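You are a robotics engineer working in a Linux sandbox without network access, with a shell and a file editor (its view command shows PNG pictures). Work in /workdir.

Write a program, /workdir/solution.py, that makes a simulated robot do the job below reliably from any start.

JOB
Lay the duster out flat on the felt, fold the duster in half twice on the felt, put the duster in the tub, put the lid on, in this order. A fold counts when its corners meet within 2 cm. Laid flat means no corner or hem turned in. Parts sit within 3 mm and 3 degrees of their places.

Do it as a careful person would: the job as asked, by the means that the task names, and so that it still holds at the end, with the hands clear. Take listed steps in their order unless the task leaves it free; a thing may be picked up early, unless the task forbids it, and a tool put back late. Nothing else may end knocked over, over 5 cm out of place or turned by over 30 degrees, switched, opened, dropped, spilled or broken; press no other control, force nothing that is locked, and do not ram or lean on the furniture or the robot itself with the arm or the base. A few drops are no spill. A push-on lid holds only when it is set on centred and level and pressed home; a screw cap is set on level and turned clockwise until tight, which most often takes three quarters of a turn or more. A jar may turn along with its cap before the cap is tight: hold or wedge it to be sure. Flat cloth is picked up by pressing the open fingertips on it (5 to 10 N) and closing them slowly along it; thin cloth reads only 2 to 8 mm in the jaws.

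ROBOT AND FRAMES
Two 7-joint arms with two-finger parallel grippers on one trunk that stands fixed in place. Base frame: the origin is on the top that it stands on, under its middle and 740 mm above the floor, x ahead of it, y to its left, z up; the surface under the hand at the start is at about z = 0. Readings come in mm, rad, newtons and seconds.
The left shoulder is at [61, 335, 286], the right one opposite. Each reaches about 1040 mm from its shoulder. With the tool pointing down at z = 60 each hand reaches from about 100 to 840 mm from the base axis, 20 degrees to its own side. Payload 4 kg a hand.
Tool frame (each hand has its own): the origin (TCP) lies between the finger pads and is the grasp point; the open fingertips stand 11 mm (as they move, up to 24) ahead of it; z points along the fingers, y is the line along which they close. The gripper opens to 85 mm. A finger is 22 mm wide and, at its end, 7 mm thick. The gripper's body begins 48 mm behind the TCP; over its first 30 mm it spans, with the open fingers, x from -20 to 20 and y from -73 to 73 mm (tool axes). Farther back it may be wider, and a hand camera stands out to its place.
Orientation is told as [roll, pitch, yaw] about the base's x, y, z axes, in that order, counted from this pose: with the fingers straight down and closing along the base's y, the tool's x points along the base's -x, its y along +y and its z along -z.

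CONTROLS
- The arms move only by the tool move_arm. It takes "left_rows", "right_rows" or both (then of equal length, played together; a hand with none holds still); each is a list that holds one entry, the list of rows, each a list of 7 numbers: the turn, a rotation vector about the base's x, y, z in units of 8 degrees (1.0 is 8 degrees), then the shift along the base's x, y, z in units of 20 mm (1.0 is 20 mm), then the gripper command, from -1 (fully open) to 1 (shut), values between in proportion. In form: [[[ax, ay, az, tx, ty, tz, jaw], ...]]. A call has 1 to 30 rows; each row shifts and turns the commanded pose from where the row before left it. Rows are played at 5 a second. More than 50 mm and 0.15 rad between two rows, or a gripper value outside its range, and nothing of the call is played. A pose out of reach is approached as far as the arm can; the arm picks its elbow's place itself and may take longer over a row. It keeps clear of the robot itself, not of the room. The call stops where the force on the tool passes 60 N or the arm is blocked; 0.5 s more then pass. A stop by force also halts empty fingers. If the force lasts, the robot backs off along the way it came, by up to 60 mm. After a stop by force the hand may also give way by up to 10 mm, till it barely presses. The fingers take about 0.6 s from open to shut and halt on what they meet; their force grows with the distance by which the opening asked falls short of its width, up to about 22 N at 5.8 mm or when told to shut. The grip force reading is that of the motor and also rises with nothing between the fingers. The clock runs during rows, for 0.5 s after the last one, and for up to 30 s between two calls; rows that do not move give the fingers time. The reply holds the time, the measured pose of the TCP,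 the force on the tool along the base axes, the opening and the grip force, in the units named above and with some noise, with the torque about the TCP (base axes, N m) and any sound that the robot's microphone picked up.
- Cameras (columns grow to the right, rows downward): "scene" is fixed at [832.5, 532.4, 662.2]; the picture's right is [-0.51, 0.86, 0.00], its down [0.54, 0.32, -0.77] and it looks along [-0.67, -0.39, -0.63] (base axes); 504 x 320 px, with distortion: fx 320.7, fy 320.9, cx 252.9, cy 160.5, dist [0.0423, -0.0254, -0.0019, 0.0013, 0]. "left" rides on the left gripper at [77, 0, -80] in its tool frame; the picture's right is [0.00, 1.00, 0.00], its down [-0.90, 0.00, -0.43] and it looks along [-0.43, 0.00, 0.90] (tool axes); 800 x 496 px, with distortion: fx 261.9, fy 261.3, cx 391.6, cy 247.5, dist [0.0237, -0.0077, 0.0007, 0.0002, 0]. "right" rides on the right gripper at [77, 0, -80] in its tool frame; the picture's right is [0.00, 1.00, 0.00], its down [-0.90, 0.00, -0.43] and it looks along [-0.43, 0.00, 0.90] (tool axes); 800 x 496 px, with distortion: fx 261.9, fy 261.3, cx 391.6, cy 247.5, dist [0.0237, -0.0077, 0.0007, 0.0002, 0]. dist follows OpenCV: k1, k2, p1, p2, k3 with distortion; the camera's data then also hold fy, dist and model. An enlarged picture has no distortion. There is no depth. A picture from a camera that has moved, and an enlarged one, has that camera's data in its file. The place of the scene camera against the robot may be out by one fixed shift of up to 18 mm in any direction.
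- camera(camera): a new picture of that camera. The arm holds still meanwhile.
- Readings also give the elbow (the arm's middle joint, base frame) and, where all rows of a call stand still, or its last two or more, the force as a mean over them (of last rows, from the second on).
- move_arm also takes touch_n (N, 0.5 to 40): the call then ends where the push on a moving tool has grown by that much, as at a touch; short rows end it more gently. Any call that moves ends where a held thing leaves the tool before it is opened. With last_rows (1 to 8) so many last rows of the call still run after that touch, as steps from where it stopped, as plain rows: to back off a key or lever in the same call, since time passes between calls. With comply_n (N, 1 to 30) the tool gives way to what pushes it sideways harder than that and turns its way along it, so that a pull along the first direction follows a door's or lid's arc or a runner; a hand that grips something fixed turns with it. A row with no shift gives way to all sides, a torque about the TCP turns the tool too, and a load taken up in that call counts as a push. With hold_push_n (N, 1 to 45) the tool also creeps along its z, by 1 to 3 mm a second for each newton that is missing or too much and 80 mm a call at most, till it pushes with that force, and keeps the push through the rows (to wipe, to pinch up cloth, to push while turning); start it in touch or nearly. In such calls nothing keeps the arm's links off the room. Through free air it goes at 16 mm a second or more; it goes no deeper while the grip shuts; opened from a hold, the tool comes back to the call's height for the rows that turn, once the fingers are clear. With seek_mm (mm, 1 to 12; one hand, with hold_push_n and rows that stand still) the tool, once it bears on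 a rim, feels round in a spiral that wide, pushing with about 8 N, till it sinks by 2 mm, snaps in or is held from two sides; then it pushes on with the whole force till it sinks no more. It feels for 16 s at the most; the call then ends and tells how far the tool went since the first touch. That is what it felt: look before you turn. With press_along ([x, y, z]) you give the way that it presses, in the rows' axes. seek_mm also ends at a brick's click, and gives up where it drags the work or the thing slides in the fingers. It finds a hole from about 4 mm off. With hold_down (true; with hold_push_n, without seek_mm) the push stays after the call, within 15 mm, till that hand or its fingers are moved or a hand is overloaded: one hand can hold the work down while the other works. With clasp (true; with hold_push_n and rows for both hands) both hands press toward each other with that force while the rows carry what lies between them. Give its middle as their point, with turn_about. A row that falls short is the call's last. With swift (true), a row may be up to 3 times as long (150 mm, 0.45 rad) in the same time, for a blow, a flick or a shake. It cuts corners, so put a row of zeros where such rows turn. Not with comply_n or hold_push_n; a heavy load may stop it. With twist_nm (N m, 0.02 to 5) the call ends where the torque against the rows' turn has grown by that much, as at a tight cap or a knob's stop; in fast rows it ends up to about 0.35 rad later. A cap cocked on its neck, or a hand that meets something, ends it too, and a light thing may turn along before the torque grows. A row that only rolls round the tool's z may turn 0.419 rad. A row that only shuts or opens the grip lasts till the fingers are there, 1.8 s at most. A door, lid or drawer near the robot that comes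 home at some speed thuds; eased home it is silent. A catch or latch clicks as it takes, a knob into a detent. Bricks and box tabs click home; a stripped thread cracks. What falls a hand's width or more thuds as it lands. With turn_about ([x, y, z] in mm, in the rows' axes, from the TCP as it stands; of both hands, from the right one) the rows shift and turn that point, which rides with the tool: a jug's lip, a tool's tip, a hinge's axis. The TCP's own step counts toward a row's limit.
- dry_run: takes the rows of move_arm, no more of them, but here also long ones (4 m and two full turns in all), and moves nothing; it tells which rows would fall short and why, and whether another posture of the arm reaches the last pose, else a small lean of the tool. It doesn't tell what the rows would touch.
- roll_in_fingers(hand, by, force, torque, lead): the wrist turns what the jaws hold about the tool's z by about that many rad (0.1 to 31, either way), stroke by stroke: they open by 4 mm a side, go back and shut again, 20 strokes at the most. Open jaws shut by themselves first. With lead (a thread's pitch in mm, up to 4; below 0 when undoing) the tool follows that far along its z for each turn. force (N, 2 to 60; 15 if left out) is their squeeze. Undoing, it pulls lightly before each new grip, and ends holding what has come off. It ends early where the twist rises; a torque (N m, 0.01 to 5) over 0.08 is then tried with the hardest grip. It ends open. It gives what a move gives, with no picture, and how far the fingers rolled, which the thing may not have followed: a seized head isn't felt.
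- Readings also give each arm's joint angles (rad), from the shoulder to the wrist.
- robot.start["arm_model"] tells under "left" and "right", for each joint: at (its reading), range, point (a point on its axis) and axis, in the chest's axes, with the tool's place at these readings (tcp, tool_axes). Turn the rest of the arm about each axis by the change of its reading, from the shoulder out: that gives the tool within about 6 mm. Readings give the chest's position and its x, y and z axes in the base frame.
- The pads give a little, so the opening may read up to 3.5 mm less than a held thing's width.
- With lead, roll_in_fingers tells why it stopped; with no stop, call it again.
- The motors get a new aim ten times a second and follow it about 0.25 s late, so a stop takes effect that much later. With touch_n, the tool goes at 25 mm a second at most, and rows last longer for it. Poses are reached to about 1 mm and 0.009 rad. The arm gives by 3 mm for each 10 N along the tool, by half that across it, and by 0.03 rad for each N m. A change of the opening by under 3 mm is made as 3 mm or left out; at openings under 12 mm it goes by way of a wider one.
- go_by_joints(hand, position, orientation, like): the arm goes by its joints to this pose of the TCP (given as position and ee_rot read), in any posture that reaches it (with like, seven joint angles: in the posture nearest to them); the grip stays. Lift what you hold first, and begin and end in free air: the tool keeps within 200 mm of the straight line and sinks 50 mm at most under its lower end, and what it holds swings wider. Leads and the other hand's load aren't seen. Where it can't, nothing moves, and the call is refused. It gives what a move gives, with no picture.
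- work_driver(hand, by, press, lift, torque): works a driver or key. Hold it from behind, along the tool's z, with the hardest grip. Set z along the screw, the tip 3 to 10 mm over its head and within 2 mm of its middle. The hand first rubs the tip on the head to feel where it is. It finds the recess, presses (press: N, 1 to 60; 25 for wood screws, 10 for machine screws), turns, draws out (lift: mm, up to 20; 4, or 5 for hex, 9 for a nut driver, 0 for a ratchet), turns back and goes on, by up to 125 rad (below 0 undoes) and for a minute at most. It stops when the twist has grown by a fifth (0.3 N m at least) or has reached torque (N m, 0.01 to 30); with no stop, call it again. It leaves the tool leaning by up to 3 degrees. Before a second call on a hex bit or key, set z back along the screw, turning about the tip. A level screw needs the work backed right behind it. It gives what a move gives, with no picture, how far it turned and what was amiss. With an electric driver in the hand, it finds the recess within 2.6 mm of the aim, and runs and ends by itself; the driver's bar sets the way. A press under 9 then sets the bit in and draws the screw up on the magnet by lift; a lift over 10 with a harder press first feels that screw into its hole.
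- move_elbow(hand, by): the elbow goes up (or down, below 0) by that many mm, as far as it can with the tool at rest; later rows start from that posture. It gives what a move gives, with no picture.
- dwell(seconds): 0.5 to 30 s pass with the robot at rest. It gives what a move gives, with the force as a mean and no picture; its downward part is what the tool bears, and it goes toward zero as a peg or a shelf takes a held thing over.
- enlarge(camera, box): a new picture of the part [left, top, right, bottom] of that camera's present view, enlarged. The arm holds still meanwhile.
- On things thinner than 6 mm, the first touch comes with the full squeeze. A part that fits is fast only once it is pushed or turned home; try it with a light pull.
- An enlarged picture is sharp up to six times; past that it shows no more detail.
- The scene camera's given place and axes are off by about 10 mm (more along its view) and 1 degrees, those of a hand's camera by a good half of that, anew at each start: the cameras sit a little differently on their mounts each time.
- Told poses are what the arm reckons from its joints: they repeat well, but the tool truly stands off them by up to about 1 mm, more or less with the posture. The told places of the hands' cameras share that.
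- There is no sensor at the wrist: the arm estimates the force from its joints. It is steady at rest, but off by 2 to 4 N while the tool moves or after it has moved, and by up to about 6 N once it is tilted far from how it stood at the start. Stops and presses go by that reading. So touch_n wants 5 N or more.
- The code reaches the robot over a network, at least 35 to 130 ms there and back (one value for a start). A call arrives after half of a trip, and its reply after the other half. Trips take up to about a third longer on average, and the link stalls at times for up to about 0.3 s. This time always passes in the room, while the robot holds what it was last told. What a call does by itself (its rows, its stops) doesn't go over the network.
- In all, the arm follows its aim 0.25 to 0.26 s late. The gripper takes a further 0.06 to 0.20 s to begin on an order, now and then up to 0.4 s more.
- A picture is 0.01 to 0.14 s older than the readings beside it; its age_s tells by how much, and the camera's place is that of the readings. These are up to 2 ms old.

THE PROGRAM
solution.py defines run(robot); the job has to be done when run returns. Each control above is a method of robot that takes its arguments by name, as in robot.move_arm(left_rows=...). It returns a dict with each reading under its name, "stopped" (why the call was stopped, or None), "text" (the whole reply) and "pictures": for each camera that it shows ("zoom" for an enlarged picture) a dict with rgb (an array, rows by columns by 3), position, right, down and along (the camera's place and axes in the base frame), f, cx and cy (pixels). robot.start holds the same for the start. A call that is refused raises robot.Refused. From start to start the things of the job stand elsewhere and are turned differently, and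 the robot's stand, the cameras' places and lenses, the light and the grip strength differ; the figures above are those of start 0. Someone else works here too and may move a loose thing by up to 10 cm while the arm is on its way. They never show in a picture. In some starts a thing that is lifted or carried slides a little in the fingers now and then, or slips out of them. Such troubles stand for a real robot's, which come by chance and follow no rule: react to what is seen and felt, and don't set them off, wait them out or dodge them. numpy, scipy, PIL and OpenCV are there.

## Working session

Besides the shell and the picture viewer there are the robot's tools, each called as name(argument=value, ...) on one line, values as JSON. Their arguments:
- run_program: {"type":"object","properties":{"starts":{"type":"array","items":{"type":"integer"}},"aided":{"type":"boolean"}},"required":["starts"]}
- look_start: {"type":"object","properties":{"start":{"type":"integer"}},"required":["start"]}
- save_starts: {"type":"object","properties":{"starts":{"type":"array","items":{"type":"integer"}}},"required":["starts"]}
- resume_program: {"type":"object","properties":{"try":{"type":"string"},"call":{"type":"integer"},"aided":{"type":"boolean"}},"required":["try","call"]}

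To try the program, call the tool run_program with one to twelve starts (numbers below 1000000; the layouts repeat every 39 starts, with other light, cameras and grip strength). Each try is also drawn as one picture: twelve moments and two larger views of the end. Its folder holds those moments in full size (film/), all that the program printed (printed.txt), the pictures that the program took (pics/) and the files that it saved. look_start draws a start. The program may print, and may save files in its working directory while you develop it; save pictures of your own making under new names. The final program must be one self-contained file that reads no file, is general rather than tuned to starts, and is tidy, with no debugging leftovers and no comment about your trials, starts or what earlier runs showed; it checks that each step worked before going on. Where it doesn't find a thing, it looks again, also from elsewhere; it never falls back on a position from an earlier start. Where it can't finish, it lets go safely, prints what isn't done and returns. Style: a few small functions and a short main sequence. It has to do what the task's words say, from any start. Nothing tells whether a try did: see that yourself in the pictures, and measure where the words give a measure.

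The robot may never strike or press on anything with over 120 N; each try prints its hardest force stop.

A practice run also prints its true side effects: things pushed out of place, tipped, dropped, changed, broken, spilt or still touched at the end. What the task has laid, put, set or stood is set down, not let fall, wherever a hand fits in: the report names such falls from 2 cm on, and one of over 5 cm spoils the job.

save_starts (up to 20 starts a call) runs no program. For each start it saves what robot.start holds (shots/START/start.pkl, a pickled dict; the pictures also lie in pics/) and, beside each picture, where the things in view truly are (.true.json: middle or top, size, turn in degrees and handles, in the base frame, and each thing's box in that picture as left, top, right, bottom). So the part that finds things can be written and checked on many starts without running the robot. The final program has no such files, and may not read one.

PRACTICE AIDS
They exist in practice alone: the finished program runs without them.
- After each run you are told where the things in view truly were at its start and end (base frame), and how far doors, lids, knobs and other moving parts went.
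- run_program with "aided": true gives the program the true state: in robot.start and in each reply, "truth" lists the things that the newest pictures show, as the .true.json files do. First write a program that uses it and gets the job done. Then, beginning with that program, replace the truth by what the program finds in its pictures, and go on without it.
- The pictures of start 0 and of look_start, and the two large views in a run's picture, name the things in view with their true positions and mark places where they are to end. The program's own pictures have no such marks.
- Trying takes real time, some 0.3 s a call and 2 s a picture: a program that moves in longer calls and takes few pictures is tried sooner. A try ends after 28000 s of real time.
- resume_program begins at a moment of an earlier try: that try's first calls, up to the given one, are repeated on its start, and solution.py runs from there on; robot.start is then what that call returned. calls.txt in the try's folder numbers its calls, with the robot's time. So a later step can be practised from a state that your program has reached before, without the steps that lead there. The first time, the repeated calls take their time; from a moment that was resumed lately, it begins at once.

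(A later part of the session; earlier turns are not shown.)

run_program(starts=[236,238,241,242,243,247,251,253,254,261,264,270], aided=true)

```text
start 236: the program ran to its end; ended at 1365 s after 779 calls; force stops 0; side effects: none; picture: runs/149_start236/film.png
truly, at the start (base frame, mm): duster middle [199.0, 77.0, 17.0], its own corners [[311.0, 62.0, 5.0], [261.0, -10.0, 6.0], [125.0, 131.0, 1.0], [252.0, 153.0, 4.0]], 29% lying open; felt top [474.0, 276.0, 0.0], turned 45.0 degrees; duster tub top [768.0, 477.0, 4.0], turned 46.0 degrees; tub middle [768.0, 477.0, 25.0], turned 46.0 degrees; tub lid middle [545.0, 630.0, 17.0], turned -54.0 degrees
truly, at the end (base frame, mm): duster middle [403.0, 277.0, 4.0], its own corners [[350.0, 201.0, 1.0], [361.0, 190.0, 5.0], [355.0, 185.0, 1.0], [354.0, 193.0, 1.0]], 26% lying open; felt top [474.0, 276.0, 0.0], turned 45.0 degrees; duster tub top [768.0, 477.0, 4.0], turned 46.0 degrees; tub middle [768.0, 477.0, 25.0], turned 46.0 degrees; tub lid middle [545.0, 630.0, 17.0], turned -54.0 degrees
[634]   folded? 297 1 n123 len 151 wid 305 area 1.957 way 21 [289, 39, 279, 28, 286, 286] [(-144, -71), (-138, -33), (141, -43), (146, -70)]
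[635]   meet? 1 n123 3.4 5.4 [28, 39]
[683]   crease MISS n137 w43 s0 [('r', 2.0, (0.0)), ('l', 2.0, (0.22))] [(144, 19), (148, -8), (-141, -7), (-135, 32)] -> [(146, 20), (150, -7), (-110, -9), (-103, 27)]
[768] HITCH 149 the pinch missed a layer
[781]   folded? 297 1 n157 len 147 wid 300 area 1.927 way 21 [285, 32, 263, 26, 281, 269] [(-149, -61), (-142, -30), (120, -58), (135, -78)]
[782]   meet? 0 n157 4.1 7.0 [26, 32]
[860] HITCH 167 the pinch did not hold
[1470] HITCH 308 the duster slipped out of the fingers
[1744] HITCH 380 the duster caught on a finger
[1799] HITCH 398 the duster caught on a finger
[2928]   folded? 297 1 n723 len 152 wid 305 area 2.004 way 14 [287, 6, 283, 10, 288, 281] [(-144, -73), (-142, -68), (139, -80), (144, -75)]
[2929]   meet? 1 n723 1.2 1.1 [6, 10]
[2973]   crease MISS n738 w43 s0 [('r', 2.0, (0.0)), ('l', 2.4, (0.22))] [(149, -3), (143, -9), (-140, -14), (-138, -9)] -> [(156, 3), (149, -3), (-109, -5), (-101, -3)]
[3021] HITCH 748 the pinch missed a layer
[3029]   folded? 297 1 n756 len 149 wid 302 area 1.997 way 14 [290, 7, 292, 9, 294, 288] [(-150, -71), (-146, -66), (142, -74), (144, -70)]
[3029]   meet? 1 n756 1.8 0.8 [7, 9]
[3081]   crease ok n769 w43 s1 [('r', 2.8, (0.0)), ('l', 3.6, (0.22))] [(148, 4), (146, 0), (-146, -11), (-142, -6)] -> [(148, 1), (146, -2), (-110, -9), (-105, -5)]
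Unfinished, the duster is not put away and the lid is not on: it does not come to lie folded in the tub.
[3139] end t 1365.2 calls 779 [(0.27), (0.56), (0.94), (0.93), (0.95), (0.49), (0.48), (0.49), (0.43), (0.47), (0.44), (0.46), (0.69), (0.35), (0.62), (0.91), (0.93), (0.8), (0.92), (0.92), (0.71), (0.72), (0.94), (0.94), (0.67), (0.66), (0.96), (0.96), (0.97), (0.94), (0.94), (0.95), (0.65), (0.97), (0.97), (0.5), (0.5)]

start 238: the program ran to its end; ended at 1365 s after 766 calls; force stops 0; side effects: none; picture: runs/149_start238/film.png
truly, at the start (base frame, mm): duster middle [242.0, 443.0, 17.0], its own corners [[169.0, 367.0, 1.0], [146.0, 443.0, 6.0], [339.0, 484.0, 1.0], [297.0, 372.0, 1.0]], 26% lying open; felt top [160.0, 70.0, 0.0], turned -90.0 degrees; duster tub top [64.0, -166.0, 4.0], turned 90.0 degrees; tub middle [64.0, -166.0, 25.0], turned 90.0 degrees; tub lid middle [413.0, -197.0, 17.0], turned 152.0 degrees
truly, at the end (base frame, mm): duster middle [273.0, 162.0, 7.0], its own corners [[404.0, 60.0, 15.0], [278.0, 141.0, 1.0], [79.0, 235.0, 1.0], [250.0, 117.0, 4.0]], 33% lying open; felt top [160.0, 70.0, 0.0], turned -90.0 degrees; duster tub top [68.0, -166.0, 4.0], turned 89.0 degrees; tub middle [68.0, -166.0, 25.0], turned 89.0 degrees; tub lid middle [413.0, -197.0, 17.0], turned 152.0 degrees
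[399] HITCH 82 the pinch did not hold
[911] HITCH 183 the pinch did not hold
[1109] HITCH 235 there is no way to lay the duster from this hold
[2070] HITCH 469 there is no way to lay the duster from this hold
[2198] HITCH 513 there is no way to lay the duster from this hold
[2384] HITCH 561 there is no way to lay the duster from this hold
[2598] HITCH 608 there is no way to lay the duster from this hold
[3130] HITCH 713 there is no way to lay the duster from this hold
[3327] HITCH 756 the pinch did not hold
[3329] HITCH 760 the duster does not come to lie flat
Unfinished, the duster is not put away and the lid is not on: it does not come to lie folded in the tub.
[3333] end t 1364.8 calls 766 [(0.24), (0.4), (0.42), (0.44), (0.57), (0.54), (0.54), (0.54), (0.49), (0.48), (0.47), (0.33), (0.49), (0.52), (0.55), (0.58), (0.56), (0.56), (0.55), (0.32), (0.33), (0.27), (0.27), (0.33), (0.31), (0.32), (0.32), (0.3)]

start 241: the program ran to its end; ended at 774 s after 456 calls; force stops 0; side effects: none; picture: runs/149_start241/film.png
truly, at the start (base frame, mm): duster middle [235.0, 132.0, 16.0], its own corners [[339.0, 106.0, 1.0], [279.0, 41.0, 8.0], [152.0, 203.0, 1.0], [282.0, 224.0, 1.0]], 27% lying open; felt top [544.0, 347.0, 0.0], turned 45.0 degrees; duster tub top [744.0, 489.0, 4.0], turned 54.0 degrees; tub middle [744.0, 489.0, 25.0], turned 54.0 degrees; tub lid middle [565.0, 681.0, 17.0], turned -139.0 degrees
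truly, at the end (base frame, mm): felt top [544.0, 347.0, 0.0], turned 45.0 degrees; tub middle [744.0, 490.0, 25.0], turned 54.0 degrees; tub lid middle [744.0, 490.0, 60.0], turned -126.0 degrees
[416] HITCH 79 the pinch did not hold
[1456]   folded? 297 1 n333 len 150 wid 308 area 1.983 way -164 [16, 275, 3, 292, 289, 278] [(-144, -79), (-142, -78), (134, -75), (147, -68)]
[1457]   meet? 1 n333 2.8 1.9 [3, 16]
[1496]   crease MISS n344 w43 s0 [('l', 1.6, (0.0)), ('r', 3.9, (0.34))] [(147, -6), (150, -8), (-142, -7), (-128, -13)] -> [(147, -11), (150, -11), (-117, 0), (-102, -6)]
[1538] HITCH 355 the pinch missed a layer
[1547]   folded? 297 1 n363 len 146 wid 305 area 1.935 way -164 [9, 289, 4, 292, 293, 289] [(-150, -66), (-149, -70), (139, -75), (143, -76)]
[1547]   meet? 1 n363 1.3 1.8 [4, 9]
[1586]   crease MISS n374 w43 s1 [('l', 2.0, (0.0)), ('r', 2.3, (0.34))] [(149, -5), (148, -9), (-144, -9), (-141, -8)] -> [(147, -12), (148, -13), (-111, -7), (-106, -6)]
[1628] HITCH 384 the pinch missed a layer
[1639]   folded? 297 1 n392 len 148 wid 307 area 1.954 way -164 [11, 286, 10, 287, 293, 280] [(-150, -62), (-145, -71), (135, -77), (142, -77)]
[1639]   meet? 1 n392 1.5 1.9 [10, 11]
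[1673]   crease ok n401 w43 s2 [('l', 3.1, (0.0)), ('r', 3.9, (0.34))] [(150, -3), (144, -11), (-143, -9), (-136, -9)] -> [(148, -9), (143, -15), (-116, -5), (-107, -5)]
[1726]   folded? 148 1 n410 len 153 wid 153 area 1.008 way 105 [14, 14, 8, 4, 12, 13] [(-74, -64), (-70, -75), (-70, -71), (-69, -67)]
[1726]   packet 1 s2L0.6 SPREAD 12 [(-6, 3), (2, -1), (6, -1), (-2, -2)]
[1731]   stow plan 3.5 left (421,352,0 y-120 l2) (542,490,30 y-261 l10) (818,509,14 y-261 l14)
[1830]   neat? 1 n430 149x152 fill 0.94 out -4 rim -11.5 [11, 12, 7, 6, 10, 13]
[1830]   tubbed 1 SPREAD 10
The duster lies folded in the tub and the lid is on.
[1871] end t 774.2 calls 456 [(0.25), (0.52), (0.74), (0.75), (0.78), (0.84), (0.77), (0.83), (0.84), (0.84), (0.6), (0.6), (0.96), (0.97), (0.5), (0.48), (0.49), (0.25), (0.24)]

start 242: the program ran to its end; ended at 1332 s after 703 calls; force stops 0; side effects: none; picture: runs/149_start242/film.png
truly, at the start (base frame, mm): duster middle [253.0, -220.0, 16.0], its own corners [[282.0, -286.0, 1.0], [217.0, -311.0, 17.0], [247.0, -143.0, 1.0], [325.0, -231.0, 2.0]], 26% lying open; felt top [417.0, -474.0, 0.0], turned -45.0 degrees; duster tub top [603.0, -748.0, 4.0], turned 51.0 degrees; tub middle [603.0, -748.0, 25.0], turned 51.0 degrees; tub lid middle [782.0, -469.0, 17.0], turned -114.0 degrees
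truly, at the end (base frame, mm): duster middle [502.0, -393.0, 4.0], its own corners [[654.0, -452.0, 1.0], [651.0, -439.0, 7.0], [451.0, -241.0, 5.0], [454.0, -246.0, 4.0]], 49% lying open; felt top [417.0, -474.0, 0.0], turned -45.0 degrees; duster tub top [603.0, -748.0, 4.0], turned 51.0 degrees; tub middle [603.0, -748.0, 25.0], turned 51.0 degrees; tub lid middle [782.0, -469.0, 17.0], turned -114.0 degrees
22]
[1748] HITCH 409 the pinch did not hold
[2157] HITCH 504 the pinch took nothing
[2906]   folded? 297 1 n657 len 150 wid 311 area 1.956 way -136 [15, 281, 6, 287, 293, 276] [(-144, -73), (-139, -72), (137, -78), (148, -71)]
[2906]   meet? 1 n657 2.7 3.5 [6, 15]
[2910] HITCH 657 the hands do not reach to fold the duster
[2918]   folded? 297 1 n663 len 149 wid 311 area 1.954 way -136 [15, 281, 6, 287, 293, 276] [(-145, -73), (-139, -72), (137, -78), (148, -72)]
[2918]   meet? 1 n663 2.9 3.4 [6, 15]
[2922] HITCH 663 the hands do not reach to fold the duster
[2930]   folded? 297 1 n669 len 150 wid 311 area 1.957 way -136 [15, 281, 6, 287, 293, 276] [(-144, -73), (-139, -71), (137, -78), (149, -71)]
[2930]   meet? 1 n669 3.1 3.3 [6, 15]
[2936] HITCH 669 the hands do not reach to fold the duster
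[2945]   folded? 297 1 n675 len 149 wid 311 area 1.957 way -136 [15, 281, 6, 287, 293, 276] [(-144, -73), (-139, -72), (137, -78), (149, -71)]
[2945]   meet? 1 n675 3.1 3.7 [6, 15]
[2949] HITCH 675 the hands do not reach to fold the duster
[2958]   folded? 297 1 n681 len 149 wid 311 area 1.957 way -136 [15, 281, 6, 287, 293, 276] [(-145, -73), (-139, -72), (137, -79), (148, -72)]
[2958]   meet? 1 n681 2.9 3.2 [6, 15]
[2963] HITCH 681 the hands do not reach to fold the duster
[2971]   folded? 297 1 n687 len 150 wid 311 area 1.958 way -136 [15, 281, 6, 287, 293, 276] [(-145, -73), (-139, -72), (137, -78), (148, -71)]
[2972]   meet? 1 n687 3.1 3.4 [6, 15]
[2976] HITCH 687 the hands do not reach to fold the duster
[2983]   folded? 297 1 n693 len 149 wid 311 area 1.957 way -136 [15, 281, 6, 287, 293, 276] [(-144, -73), (-139, -72), (137, -78), (148, -72)]
[2983]   meet? 1 n693 3.1 3.7 [6, 15]
[2988] HITCH 693 the hands do not reach to fold the duster
[2997]   folded? 297 1 n699 len 149 wid 311 area 1.959 way -136 [15, 281, 6, 287, 293, 276] [(-144, -73), (-138, -72), (137, -79), (149, -72)]
[2997]   meet? 1 n699 2.9 3.2 [6, 15]
[3002] HITCH 699 the hands do not reach to fold the duster
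Unfinished, the duster is not put away and the lid is not on: it does not come to lie folded in the tub.
[3010] end t 1332.0 calls 703 [(0.25), (0.58), (0.93), (0.93), (0.94), (0.94), (0.95), (0.49), (0.49), (0.49), (0.49), (0.49), (0.49), (0.49), (0.49), (0.49), (0.49), (0.48), (0.48), (0.95), (0.95), (0.71), (0.72), (0.97), (0.97), (0.47), (0.47), (0.48), (0.48), (0.47), (0.47), (0.35), (0.33), (0.43), (0.84), (0.94), (0.96), (0.49), (0.49), (0.49), (0.49), (0.49), (0.49), (0.49), (0.49)]

start 243: the program ran to its end; ended at 1363 s after 754 calls; force stops 0; side effects: none; picture: runs/149_start243/film.png
truly, at the start (base frame, mm): duster middle [-87.0, -156.0, 17.0], its own corners [[17.0, -188.0, 2.0], [-40.0, -250.0, 10.0], [-147.0, -93.0, 1.0], [-55.0, -49.0, 1.0]], 29% lying open; felt top [262.0, 64.0, 0.0], turned 45.0 degrees; duster tub top [584.0, 226.0, 4.0], turned 48.0 degrees; tub middle [584.0, 226.0, 25.0], turned 48.0 degrees; tub lid middle [325.0, 392.0, 17.0], turned 85.0 degrees
truly, at the end (base frame, mm): duster middle [324.0, 17.0, 7.0], its own corners [[194.0, 68.0, 1.0], [239.0, 52.0, 2.0], [334.0, 63.0, 11.0], [255.0, -24.0, 12.0]], 29% lying open; felt top [262.0, 64.0, 0.0], turned 45.0 degrees; duster tub top [584.0, 226.0, 4.0], turned 48.0 degrees; tub middle [584.0, 226.0, 25.0], turned 48.0 degrees; tub lid middle [325.0, 392.0, 17.0], turned 85.0 degrees
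[466] HITCH 91 the pinch did not hold
[820] HITCH 167 the duster caught on a finger
[1082] HITCH 227 the pinch did not hold
[1132] HITCH 246 the pinch did not hold
[1205] HITCH 269 the duster slipped out of the fingers
[2119]   folded? 297 1 n504 len 144 wid 312 area 1.917 way -6 [12, 279, 29, 289, 291, 278] [(-140, -60), (-136, -89), (139, -53), (150, -52)]
[2119]   meet? 1 n504 4.0 5.3 [12, 29]
[2170]   crease MISS n518 w43 s0 [('r', 1.9, (0.0)), ('l', 2.7, (0.22))] [(136, 0), (147, 0), (-142, -15), (-143, 14)] -> [(144, 2), (152, -1), (-108, -13), (-116, 19)]
[2213] HITCH 528 the pinch missed a layer
[2222]   folded? 297 1 n536 len 145 wid 310 area 1.929 way -6 [10, 285, 34, 287, 294, 278] [(-149, -45), (-143, -78), (135, -65), (144, -65)]
[2222]   meet? 0 n536 0.9 8.8 [10, 34]
[2631]   folded? 297 1 n648 len 152 wid 305 area 1.953 way 164 [10, 283, 8, 287, 286, 284] [(-144, -69), (-143, -77), (139, -72), (142, -77)]
[2631]   meet? 1 n648 1.4 2.0 [8, 10]
[2682]   crease ok n660 w43 s0 [('l', 2.7, (0.0)), ('r', 3.4, (0.22))] [(143, -6), (146, -11), (-140, -13), (-139, -21)] -> [(142, -5), (150, -10), (-109, -13), (-96, -23)]
[2747]   folded? 148 1 n669 len 156 wid 156 area 1.023 way -75 [29, 18, 21, 7, 14, 34] [(71, -72), (76, -68), (78, -39), (84, -56)]
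[2747]   packet 1 s0L0.6 SPREAD 34 [(-20, 1), (9, -1), (13, -6), (-3, 7)]
[2751]   stow plan 5.7 right (289,-12,0 y-30 l2) (386,185,30 y-268 l15) (661,221,14 y-268 l21)
[2869]   neat? 0 n690 159x152 fill 0.91 out -6 rim -8.0 [15, 8, 24, 9, 15, 23]
[2869]   tubbed 0 SPREAD 24
[3098] HITCH 723 the pinch did not hold
[3167] HITCH 742 the pinch did not hold
[3170] HITCH 747 the duster does not come to lie flat
Unfinished, the duster is not put away and the lid is not on: it does not come to lie folded in the tub.
[3176] end t 1363.3 calls 754 [(0.27), (0.52), (0.7), (0.72), (0.94), (0.93), (0.68), (0.54), (0.62), (0.86), (0.89), (0.88), (0.29), (0.46), (0.88), (0.69), (0.7), (0.96), (0.97), (0.68), (0.68), (0.94), (0.95), (0.48), (0.48), (0.53), (0.93), (0.94), (0.97), (0.49), (0.26), (0.25), (0.29), (0.29)]

start 247: the program ran to its end; ended at 1340 s after 753 calls; force stops 0; side effects: none; picture: runs/149_start247/film.png
truly, at the start (base frame, mm): duster middle [178.0, 128.0, 17.0], its own corners [[281.0, 102.0, 1.0], [199.0, 40.0, 1.0], [119.0, 192.0, 1.0], [235.0, 202.0, 1.0]], 27% lying open; felt top [474.0, 276.0, 0.0], turned 45.0 degrees; duster tub top [756.0, 444.0, 4.0], turned 134.0 degrees; tub middle [756.0, 444.0, 25.0], turned 134.0 degrees; tub lid middle [464.0, 587.0, 17.0], turned -157.0 degrees
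truly, at the end (base frame, mm): duster middle [431.0, 219.0, 3.0], its own corners [[274.0, 191.0, 1.0], [272.0, 188.0, 8.0], [551.0, 110.0, 1.0], [567.0, 138.0, 5.0]], 52% lying open; felt top [474.0, 276.0, 0.0], turned 45.0 degrees; duster tub top [756.0, 444.0, 4.0], turned 134.0 degrees; tub middle [756.0, 444.0, 25.0], turned 134.0 degrees; tub lid middle [464.0, 590.0, 17.0], turned -157.0 degrees
[1696]   folded? 297 1 n405 len 150 wid 311 area 1.955 way 79 [7, 294, 5, 283, 289, 289] [(-148, -67), (-143, -63), (141, -66), (146, -66)]
[1696]   meet? 0 n405 7.7 7.8 [5, 7]
[2349] HITCH 571 the duster lies out of reach
[2807]   folded? 297 1 n719 len 152 wid 308 area 1.973 way 75 [10, 277, 13, 282, 283, 277] [(-142, -72), (-141, -59), (135, -68), (141, -74)]
[2807]   meet? 1 n719 4.5 2.0 [10, 13]
[2856]   crease MISS n733 w43 s0 [('r', 2.0, (0.0)), ('l', 2.4, (0.22))] [(141, 9), (147, 4), (-136, -3), (-136, -16)] -> [(145, 15), (150, 12), (-123, 27), (-96, -15)]
[2907] HITCH 744 the pinch missed a layer
Unfinished, the duster is not put away and the lid is not on: it does not come to lie folded in the tub.
[2916] end t 1340.5 calls 753 [(0.24), (0.49), (0.54), (0.83), (0.86), (0.92), (0.92), (0.67), (0.68), (0.94), (0.96), (0.65), (0.66), (0.9), (0.9), (0.66), (0.67), (0.97), (0.97), (0.49), (0.54), (0.52), (0.83), (0.83), (0.84), (0.95), (0.95), (0.95), (0.95), (0.95), (0.96), (0.96), (0.96), (0.98), (0.95), (0.95), (0.95), (0.49)]

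start 251: the program ran to its end; ended at 530 s after 342 calls; force stops 0; side effects: none; picture: runs/149_start251/film.png
truly, at the start (base frame, mm): duster middle [-36.0, -181.0, 16.0], its own corners [[57.0, -204.0, 1.0], [5.0, -274.0, 11.0], [-106.0, -128.0, 1.0], [-29.0, -97.0, 1.0]], 26% lying open; felt top [262.0, 64.0, 0.0], turned 45.0 degrees; duster tub top [513.0, 195.0, 4.0], turned 53.0 degrees; tub middle [513.0, 195.0, 25.0], turned 53.0 degrees; tub lid middle [269.0, 378.0, 17.0], turned 35.0 degrees
truly, at the end (base frame, mm): felt top [262.0, 64.0, 0.0], turned 45.0 degrees; tub middle [511.0, 194.0, 25.0], turned 52.0 degrees; tub lid middle [511.0, 194.0, 60.0], turned 52.0 degrees
[155] HITCH 36 the left hand did not get there: None
[935]   folded? 297 1 n204 len 152 wid 303 area 1.982 way -167 [289, 5, 284, 14, 294, 279] [(-147, -73), (-136, -82), (143, -73), (147, -70)]
[935]   meet? 1 n204 3.2 1.5 [5, 14]
[986]   crease ok n217 w43 s0 [('l', 2.6, (0.0)), ('r', 2.3, (0.22))] [(151, -2), (140, -12), (-143, -11), (-139, -14)] -> [(149, -6), (143, -10), (-114, -6), (-98, -9)]
[1040]   folded? 148 1 n226 len 152 wid 154 area 1.015 way 75 [10, 17, 11, 5, 12, 8] [(-72, -65), (-72, -61), (-70, -76), (-68, -64)]
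[1040]   packet 1 s0L0.0 SPREAD 15 [(-2, -3), (-1, 2), (9, -1), (-6, 2)]
[1046]   stow plan 3.3 right (175,106,0 y30 l7) (310,199,30 y-82 l12) (587,213,14 y-82 l14)
[1141]   neat? 1 n247 148x151 fill 0.93 out -2 rim -9.4 [7, 5, 3, 4, 6, 4]
[1141]   tubbed 1 SPREAD 5
The duster lies folded in the tub and the lid is on.
[1256] end t 530.1 calls 342 [(0.25), (0.22), (0.3), (0.86), (0.93), (0.95), (0.96), (0.5), (0.25), (0.24)]

start 253: the program ran to its end; ended at 1369 s after 788 calls; force stops 0; side effects: none; picture: runs/149_start253/film.png
truly, at the start (base frame, mm): duster middle [199.0, 128.0, 13.0], its own corners [[299.0, 100.0, 1.0], [246.0, 35.0, 1.0], [144.0, 189.0, 1.0], [257.0, 206.0, 1.0]], 28% lying open; felt top [474.0, 276.0, 0.0], turned 45.0 degrees; duster tub top [727.0, 382.0, 4.0], turned 42.0 degrees; tub middle [727.0, 382.0, 25.0], turned 42.0 degrees; tub lid middle [438.0, 592.0, 17.0], turned 43.0 degrees
truly, at the end (base frame, mm): duster middle [421.0, 343.0, 5.0], its own corners [[499.0, 201.0, 7.0], [572.0, 471.0, 1.0], [459.0, 280.0, 1.0], [255.0, 294.0, 1.0]], 63% lying open; felt top [474.0, 276.0, 0.0], turned 45.0 degrees; duster tub top [727.0, 382.0, 4.0], turned 42.0 degrees; tub middle [727.0, 382.0, 25.0], turned 42.0 degrees; tub lid middle [438.0, 605.0, 17.0], turned 43.0 degrees
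[492] HITCH 104 a corner does not lie open where it should
[520] HITCH 120 a corner does not lie open where it should
[810]   folded? 297 1 n184 len 147 wid 306 area 1.924 way -173 [278, 10, 288, 18, 288, 278] [(-146, -63), (-146, -63), (132, -81), (141, -85)]
[810]   meet? 0 n184 6.9 6.0 [10, 18]
[1132] HITCH 248 the duster slipped out of the fingers
[1447] HITCH 327 the duster caught on a finger
[1591] HITCH 370 the duster lies out of reach
[1900] HITCH 460 the duster slipped out of the fingers
[2323] HITCH 569 the duster caught on a finger
[2529] HITCH 635 the duster lies out of reach
[2725]   folded? 297 1 n691 len 151 wid 302 area 2.002 way 10 [284, 14, 283, 12, 294, 273] [(-149, -68), (-138, -69), (135, -73), (145, -66)]
[2725]   meet? 1 n691 1.6 1.1 [12, 14]
[2771]   crease MISS n703 w43 s0 [('r', 2.4, (0.0)), ('l', 3.2, (0.22))] [(149, 8), (140, 1), (-145, -8), (-133, -9)] -> [(161, 13), (145, 4), (-109, -11), (-93, -12)]
[2822] HITCH 713 the pinch missed a layer
[2832]   folded? 297 1 n721 len 147 wid 307 area 1.964 way 10 [287, 16, 291, 12, 302, 275] [(-159, -53), (-147, -54), (127, -78), (143, -76)]
[2832]   meet? 1 n721 1.6 2.4 [12, 16]
[2870]   crease ok n733 w43 s1 [('r', 3.2, (0.0)), ('l', 3.2, (0.22))] [(152, 8), (136, 4), (-150, -9), (-139, -8)] -> [(152, 8), (137, 4), (-112, -6), (-96, -7)]
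[2930]   folded? 148 0 n742 len 158 wid 159 area 1.063 way 105 [18, 21, 12, 19, 20, 25] [(55, -68), (70, -53), (72, -73), (74, -56)]
[2930]   packet 0 s1L0.0 SPREAD 22 [(-10, 2), (6, -12), (11, 4), (-6, 6)]
[3109] HITCH 779 the duster does not come to lie flat
Unfinished, the duster is not put away and the lid is not on: it does not come to lie folded in the tub.
[3116] end t 1369.4 calls 788 [(0.27), (0.44), (0.76), (0.94), (0.96), (0.96), (0.96), (0.96), (0.96), (0.48), (0.48), (0.48), (0.35), (0.64), (0.9), (0.81), (0.92), (0.92), (0.92), (0.92), (0.94), (0.94), (0.71), (0.73), (0.44), (0.48), (0.77), (0.91), (0.76), (0.94), (0.95), (0.96), (0.96), (0.96), (0.97), (0.5), (0.49), (0.27), (0.56)]

start 254: the program ran to its end; ended at 1428 s after 841 calls; force stops 0; side effects: none; picture: runs/149_start254/film.png
truly, at the start (base frame, mm): duster middle [150.0, -48.0, 16.0], its own corners [[227.0, -60.0, 1.0], [183.0, -131.0, 3.0], [115.0, 4.0, 1.0], [189.0, 35.0, 2.0]], 25% lying open; felt top [403.0, 205.0, 0.0], turned 45.0 degrees; duster tub top [648.0, 342.0, 4.0], turned 53.0 degrees; tub middle [648.0, 342.0, 25.0], turned 53.0 degrees; tub lid middle [413.0, 512.0, 17.0], turned 80.0 degrees
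truly, at the end (base frame, mm): duster middle [343.0, 178.0, 2.0], its own corners [[542.0, 165.0, 8.0], [337.0, -7.0, 4.0], [134.0, 188.0, 1.0], [350.0, 378.0, 10.0]], 96% lying open; felt top [403.0, 205.0, 0.0], turned 45.0 degrees; duster tub top [648.0, 342.0, 4.0], turned 53.0 degrees; tub middle [648.0, 342.0, 25.0], turned 53.0 degrees; tub lid middle [413.0, 512.0, 17.0], turned 80.0 degrees
[806] HITCH 157 the pinch did not hold
[1007] HITCH 202 the duster caught on a finger
[1203]   folded? 297 1 n253 len 151 wid 308 area 1.936 way -165 [8, 291, 4, 286, 289, 288] [(-152, -67), (-150, -59), (135, -75), (139, -73)]
[1203]   meet? 0 n253 2.1 8.1 [4, 8]
[1255] HITCH 265 the duster slipped out of the fingers
[1555] HITCH 340 the duster slipped out of the fingers
[1868] HITCH 418 the duster slipped out of the fingers
[2645] HITCH 618 the pinch did not hold
[3371] HITCH 832 the duster does not come to lie flat
Unfinished, the duster is not put away and the lid is not on: it does not come to lie folded in the tub.
[3378] end t 1427.9 calls 841 [(0.23), (0.54), (0.81), (0.9), (0.92), (0.92), (0.67), (0.67), (0.67), (0.95), (0.86), (0.96), (0.48), (0.49), (0.65), (0.86), (0.38), (0.51), (0.65), (0.39), (0.83), (0.85), (0.85), (0.84), (0.83), (0.86), (0.52), (0.53), (0.53), (0.95), (0.95), (0.65), (0.65), (0.92), (0.93), (0.61), (0.62)]

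start 261: the program ran to its end; ended at 1359 s after 807 calls; force stops 2, the hardest at 62 N; side effects: none; picture: runs/149_start261/film.png
truly, at the start (base frame, mm): duster middle [-13.0, -195.0, 16.0], its own corners [[66.0, -177.0, 1.0], [72.0, -256.0, 7.0], [-103.0, -170.0, 4.0], [20.0, -107.0, 1.0]], 27% lying open; felt top [262.0, 64.0, 0.0], turned 45.0 degrees; duster tub top [537.0, 230.0, 4.0], turned -124.0 degrees; tub middle [537.0, 230.0, 25.0], turned -124.0 degrees; tub lid middle [329.0, 434.0, 17.0], turned -104.0 degrees
truly, at the end (base frame, mm): duster middle [310.0, 79.0, 2.0], its own corners [[297.0, -123.0, 1.0], [129.0, 105.0, 1.0], [316.0, 274.0, 1.0], [495.0, 60.0, 1.0]], 94% lying open; felt top [262.0, 64.0, 0.0], turned 45.0 degrees; duster tub top [537.0, 230.0, 4.0], turned -124.0 degrees; tub middle [537.0, 230.0, 25.0], turned -124.0 degrees; tub lid middle [329.0, 434.0, 17.0], turned -104.0 degrees
[250] HITCH 87 there is no way to lay the duster from this hold
[330] HITCH 112 there is no way to lay the duster from this hold
[386] HITCH 127 there is no way to lay the duster from this hold
[436] HITCH 142 there is no way to lay the duster from this hold
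[940] HITCH 229 the duster slipped out of the fingers
[1881]   folded? 297 1 n526 len 149 wid 309 area 1.949 way 166 [288, 4, 290, 7, 289, 289] [(-144, -77), (-143, -75), (144, -67), (145, -60)]
[1881]   meet? 0 n526 2.0 6.3 [4, 7]
[2165]   folded? 297 1 n607 len 148 wid 310 area 1.928 way 166 [11, 288, 10, 287, 289, 286] [(-146, -76), (-146, -66), (141, -72), (142, -62)]
[2165]   meet? 1 n607 2.9 2.6 [10, 11]
[2210]   crease ok n618 w43 s0 [('l', 3.2, (0.0)), ('r', 3.2, (0.22))] [(148, -15), (147, -5), (-140, -4), (-139, -14)] -> [(141, -21), (146, -6), (-108, 15), (-97, -7)]
[2294]   folded? 148 0 n649 len 156 wid 176 area 1.124 way 75 [33, 20, 31, 18, 49, 17] [(-86, -59), (-68, -64), (-58, -77), (-40, -73)]
[2294]   packet 0 s0L0.6 SPREAD 48 [(-9, 23), (9, -5), (5, -23), (-5, 5)]
[2857] HITCH 798 the duster does not come to lie flat
Unfinished, the duster is not put away and the lid is not on: it does not come to lie folded in the tub.
[2864] end t 1359.1 calls 807 [(0.24), (0.25), (0.25), (0.24), (0.23), (0.36), (0.45), (0.76), (0.77), (0.85), (0.9), (0.94), (0.97), (0.68), (0.69), (0.95), (0.98), (0.94), (0.96), (0.96), (0.97), (0.96), (0.96), (0.97), (0.49), (0.93), (0.94), (0.98), (0.48), (0.28), (0.64), (0.93), (0.94), (0.67), (0.53), (0.63)]

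start 264: the program ran to its end; ended at 1367 s after 755 calls; force stops 0; side effects: none; picture: runs/149_start264/film.png
truly, at the start (base frame, mm): duster middle [155.0, 78.0, 18.0], its own corners [[251.0, 44.0, 1.0], [182.0, -7.0, 5.0], [107.0, 145.0, 1.0], [208.0, 159.0, 1.0]], 24% lying open; felt top [474.0, 276.0, 0.0], turned 45.0 degrees; duster tub top [744.0, 452.0, 4.0], turned 59.0 degrees; tub middle [744.0, 452.0, 25.0], turned 59.0 degrees; tub lid middle [485.0, 679.0, 17.0], turned -55.0 degrees
truly, at the end (base frame, mm): felt top [474.0, 276.0, 0.0], turned 45.0 degrees; tub middle [745.0, 452.0, 25.0], turned 59.0 degrees; tub lid middle [746.0, 452.0, 60.0], turned -30.0 degrees
 133 the pinch did not hold
[955] HITCH 182 the pinch did not hold
[1293] HITCH 272 the duster caught on a finger
[2146]   folded? 297 1 n496 len 148 wid 311 area 1.960 way -167 [5, 285, 9, 291, 287, 289] [(-145, -76), (-140, -73), (144, -69), (146, -73)]
[2146]   meet? 1 n496 3.7 2.0 [5, 9]
[2192]   crease ok n507 w43 s0 [('l', 3.6, (0.0)), ('r', 3.6, (0.34))] [(151, -6), (146, -3), (-138, -12), (-140, -17)] -> [(147, -13), (146, -7), (-111, -5), (-111, -14)]
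[2267]   folded? 148 1 n525 len 157 wid 152 area 1.004 way 105 [15, 6, 13, 10, 10, 18] [(-77, -59), (-76, -69), (-67, -66), (-62, -69)]
[2267]   packet 1 s0L0.6 SPREAD 18 [(-7, 7), (1, -4), (3, -9), (3, 6)]
[2272]   stow plan 2.9 left (358,278,0 y-120 l14) (541,434,30 y-256 l6) (815,477,14 y-256 l11)
[2334] HITCH 538 the tub has been moved
[2361]   folded? 148 0 n552 len 149 wid 167 area 0.927 way 105 [14, 6, 11, 8, 9, 17] [(81, -33), (81, -22), (81, -16), (87, -28)]
[2361]   packet 0 s0L0.6 SPREAD 17 [(8, 1), (-3, 2), (-9, 2), (4, -5)]
[2784]   folded? 297 1 n660 len 148 wid 307 area 1.908 way 14 [285, 9, 285, 12, 289, 282] [(-142, -75), (-138, -64), (143, -72), (147, -66)]
[2785]   meet? 1 n660 1.1 1.3 [9, 12]
[2832]   crease MISS n672 w43 s0 [('r', 2.4, (0.0)), ('l', 4.0, (0.22))] [(144, -11), (148, -5), (-137, -9), (-141, -20)] -> [(147, -3), (154, 0), (-112, -3), (-111, -13)]
[2883] HITCH 682 the pinch missed a layer
[2891]   folded? 297 1 n690 len 147 wid 302 area 1.925 way 14 [288, 8, 293, 10, 292, 289] [(-150, -54), (-149, -64), (139, -75), (142, -74)]
[2891]   meet? 1 n690 1.3 1.7 [8, 10]
[2936]   crease ok n701 w43 s1 [('r', 3.6, (0.0)), ('l', 2.8, (0.22))] [(145, 1), (148, 2), (-144, -1), (-143, -12)] -> [(145, 7), (148, 7), (-113, 9), (-111, 4)]
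[2993]   folded? 148 1 n710 len 152 wid 154 area 1.019 way 105 [18, 11, 5, 7, 10, 15] [(60, -77), (63, -77), (68, -75), (71, -65)]
[2993]   packet 1 s1L0.0 SPREAD 17 [(-9, 6), (1, 2), (4, -2), (4, -6)]
[2999]   stow plan 0.9 left (445,361,0 y-210 l2) (558,371,30 y-256 l8) (820,462,14 y-256 l11)
[3090]   neat? 1 n730 153x152 fill 0.94 out -1 rim -7.9 [25, 13, 11, 9, 18, 21]
[3090]   tubbed 1 SPREAD 20
The duster lies folded in the tub and the lid is on.
[3122] end t 1366.5 calls 755 [(0.22), (0.35), (0.41), (0.48), (0.46), (0.48), (0.5), (0.52), (0.64), (0.85), (0.93), (0.74), (0.94), (0.94), (0.66), (0.42), (0.7), (0.89), (0.9), (0.67), (0.68), (0.96), (0.96), (0.49), (0.25), (0.23), (0.37), (0.94), (0.95), (0.97), (0.48), (0.48), (0.25), (0.25)]

start 270: the program ran to its end; ended at 982 s after 594 calls; force stops 0; side effects: none; picture: runs/149_start270/film.png
truly, at the start (base frame, mm): duster middle [-74.0, -140.0, 16.0], its own corners [[30.0, -153.0, 1.0], [-16.0, -222.0, 1.0], [-142.0, -96.0, 1.0], [-29.0, -69.0, 1.0]], 27% lying open; felt top [262.0, 64.0, 0.0], turned 45.0 degrees; duster tub top [565.0, 209.0, 4.0], turned 137.0 degrees; tub middle [565.0, 209.0, 25.0], turned 137.0 degrees; tub lid middle [310.0, 355.0, 17.0], turned 2.0 degrees
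truly, at the end (base frame, mm): felt top [262.0, 64.0, 0.0], turned 45.0 degrees; tub middle [566.0, 208.0, 25.0], turned 137.0 degrees; tub lid middle [567.0, 207.0, 60.0], turned -43.0 degrees
[883]   folded? 297 1 n196 len 151 wid 303 area 1.998 way -17 [290, 9, 281, 14, 290, 281] [(-141, -78), (-141, -69), (140, -64), (149, -65)]
[883]   meet? 1 n196 1.6 3.4 [9, 14]
[943]   crease MISS n209 w43 s0 [('r', 2.0, (0.0)), ('l', 2.8, (0.22))] [(140, -1), (149, -2), (-141, -7), (-141, 2)] -> [(131, -3), (146, -2), (-108, -3), (-111, 2)]
[993] HITCH 219 the pinch missed a layer
[1004]   folded? 297 1 n227 len 148 wid 304 area 1.956 way -17 [291, 8, 283, 16, 295, 279] [(-150, -60), (-146, -65), (133, -71), (145, -69)]
[1004]   meet? 1 n227 1.0 2.8 [8, 16]
[1048]   crease ok n239 w43 s1 [('r', 2.8, (0.0)), ('l', 3.2, (0.22))] [(138, 1), (150, 3), (-141, -7), (-145, -2)] -> [(140, 4), (152, 4), (-109, -3), (-110, -2)]
[1123]   folded? 148 0 n268 len 156 wid 152 area 1.038 way 75 [8, 9, 18, 18, 3, 25] [(61, -79), (63, -71), (65, -72), (68, -55)]
[1123]   packet 0 s1L0.5 SPREAD 25 [(-14, 3), (3, 1), (10, -3), (2, -1)]
[1176] HITCH 278 the pinch did not hold
[1707] HITCH 397 the pinch did not hold
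[2061]   folded? 297 1 n497 len 153 wid 304 area 1.987 way 165 [288, 6, 277, 13, 288, 278] [(-145, -76), (-145, -69), (132, -80), (143, -74)]
[2062]   meet? 1 n497 1.2 2.6 [6, 13]
[2111]   crease MISS n510 w43 s0 [('l', 2.0, (0.0)), ('r', 3.6, (0.22))] [(147, -2), (147, -9), (-130, -19), (-141, -13)] -> [(147, -7), (150, -11), (-109, -8), (-111, -6)]
[2162] HITCH 521 the pinch missed a layer
[2173]   folded? 297 1 n529 len 147 wid 301 area 1.974 way 165 [292, 4, 292, 3, 294, 290] [(-146, -75), (-144, -72), (146, -75), (148, -74)]
[2174]   meet? 1 n529 1.6 1.6 [3, 4]
[2220]   crease ok n540 w43 s1 [('l', 3.6, (0.0)), ('r', 2.8, (0.22))] [(146, -2), (148, -6), (-144, -16), (-146, -14)] -> [(144, -8), (146, -12), (-110, -13), (-112, -13)]
[2277]   folded? 148 1 n549 len 153 wid 155 area 1.016 way 75 [15, 7, 9, 4, 10, 13] [(-77, -70), (-77, -63), (-75, -72), (-73, -75)]
[2277]   packet 1 s1L0.0 SPREAD 13 [(-7, 1), (0, 1), (2, 0), (5, -2)]
[2282]   stow plan 4.2 right (172,110,0 y30 l7) (361,233,30 y-88 l16) (638,217,14 y-88 l21)
[2384]   neat? 1 n569 148x151 fill 0.96 out -3 rim -8.6 [14, 3, 13, 3, 14, 13]
[2384]   tubbed 1 SPREAD 6
The duster lies folded in the tub and the lid is on.
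[2420] end t 981.9 calls 594 [(0.26), (0.52), (0.93), (0.94), (0.96), (0.97), (0.97), (0.5), (0.49), (0.26), (0.26), (0.42), (0.49), (0.51), (0.45), (0.45), (0.73), (0.94), (0.95), (0.97), (0.5), (0.49), (0.25), (0.24)]
```

```bash
cd /workdir; ls src; wc -l src/*; cat dev/final.sh; cat src/a_head.py
```

```text
a_head.py
b_vision.py
c_motion.py
d_bench.py
e_cloth.py
f_fold.py
f_tub.py
z_dev.py
    66 src/a_head.py
   234 src/b_vision.py
   209 src/c_motion.py
   230 src/d_bench.py
   451 src/e_cloth.py
   274 src/f_fold.py
   270 src/f_tub.py
   197 src/z_dev.py
  1931 total
#!/bin/bash
cd /workdir/src; cat a_head.py b_vision.py c_motion.py d_bench.py e_cloth.py f_fold.py f_tub.py > /workdir/solution.py; python -c "exec(open('/workdir/solution.py').read())"
"""Spread the duster on the felt, fold it twice, put it in the tub and put the lid on.

Places and directions on the table are complex numbers (x + iy, mm, base frame); angles are in rad.
"""
import re
from collections import namedtuple
from contextlib import suppress
from itertools import permutations, product

import cv2
import numpy as np
from scipy.ndimage import gaussian_filter, gaussian_filter1d, maximum_filter1d
from scipy.optimize import least_squares
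from scipy.spatial.transform import Rotation

Square = namedtuple('Square', 'at axis side')
Kind = namedtuple('Kind', 'name side top edge_colour')  # edge_colour: RGB mix that rises on leaving it
Pose = namedtuple('Pose', 'at z yaw lean')  # of the shut fingertips; lean points the way they slant
Grip = namedtuple('Grip', 'at inward')  # middle between the open fingers; the line they close along
Corner = namedtuple('Corner', 'at inward angle blunt index')
Lay = namedtuple('Lay', 'length run behind spots')  # what hangs; how far it is drawn; hands to its middle; (cost, middle, way)s
Move = namedtuple('Move', 'grips width ahead lay')  # width of the open jaws; ahead points from the cloth to its held side

FELT = Kind('felt', 420, 0, (1, 0, -1))
TUB = Kind('tub', 190, 50, (0, 0, -1))
FULL_TUB = TUB._replace(name='tub with the duster')
LID = Kind('lid', 192, 10, (2, -2, 0))
SEATED_LID = LID._replace(top=53)
DUSTER_SIDE = 297
FELT_TO_WALL = 540
PATIENCE = 2450  # seconds for the work on the duster
QUARTERS = 1j ** np.arange(4)

HANDS = ('left', 'right')
OTHER = {'left': 'right', 'right': 'left'}
SHOULDER = {'left': 61 + 335j, 'right': 61 - 335j}
SHOULDER_Z, UPPER_ARM, FOREARM, WRIST_TO_TIP, TCP_TO_TIP, OPEN = 286, 421, 314, 333, 24, 85
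MAST = -12 + 0j


class Hitch(Exception):
    """A step went wrong in a way that another try may mend."""


def unit(v):
    return v / (abs(v) + 1e-12)


def along(v, direction):
    return (v * np.conj(direction)).real


def xyz(at, z):
    return np.stack(np.broadcast_arrays(np.real(at), np.imag(at), z), -1).astype(float)


def grid(centre, half, step, axis=1):
    line = np.arange(-half, half + step / 2, step)
    return centre + axis * (line[None, :] + 1j * line[:, None])


def outside(square, points):
    """How far the points lie outside the square; below zero inside it."""
    local = (points - square.at) / square.axis
    return np.maximum(abs(local.real), abs(local.imag)) - square.side / 2
```

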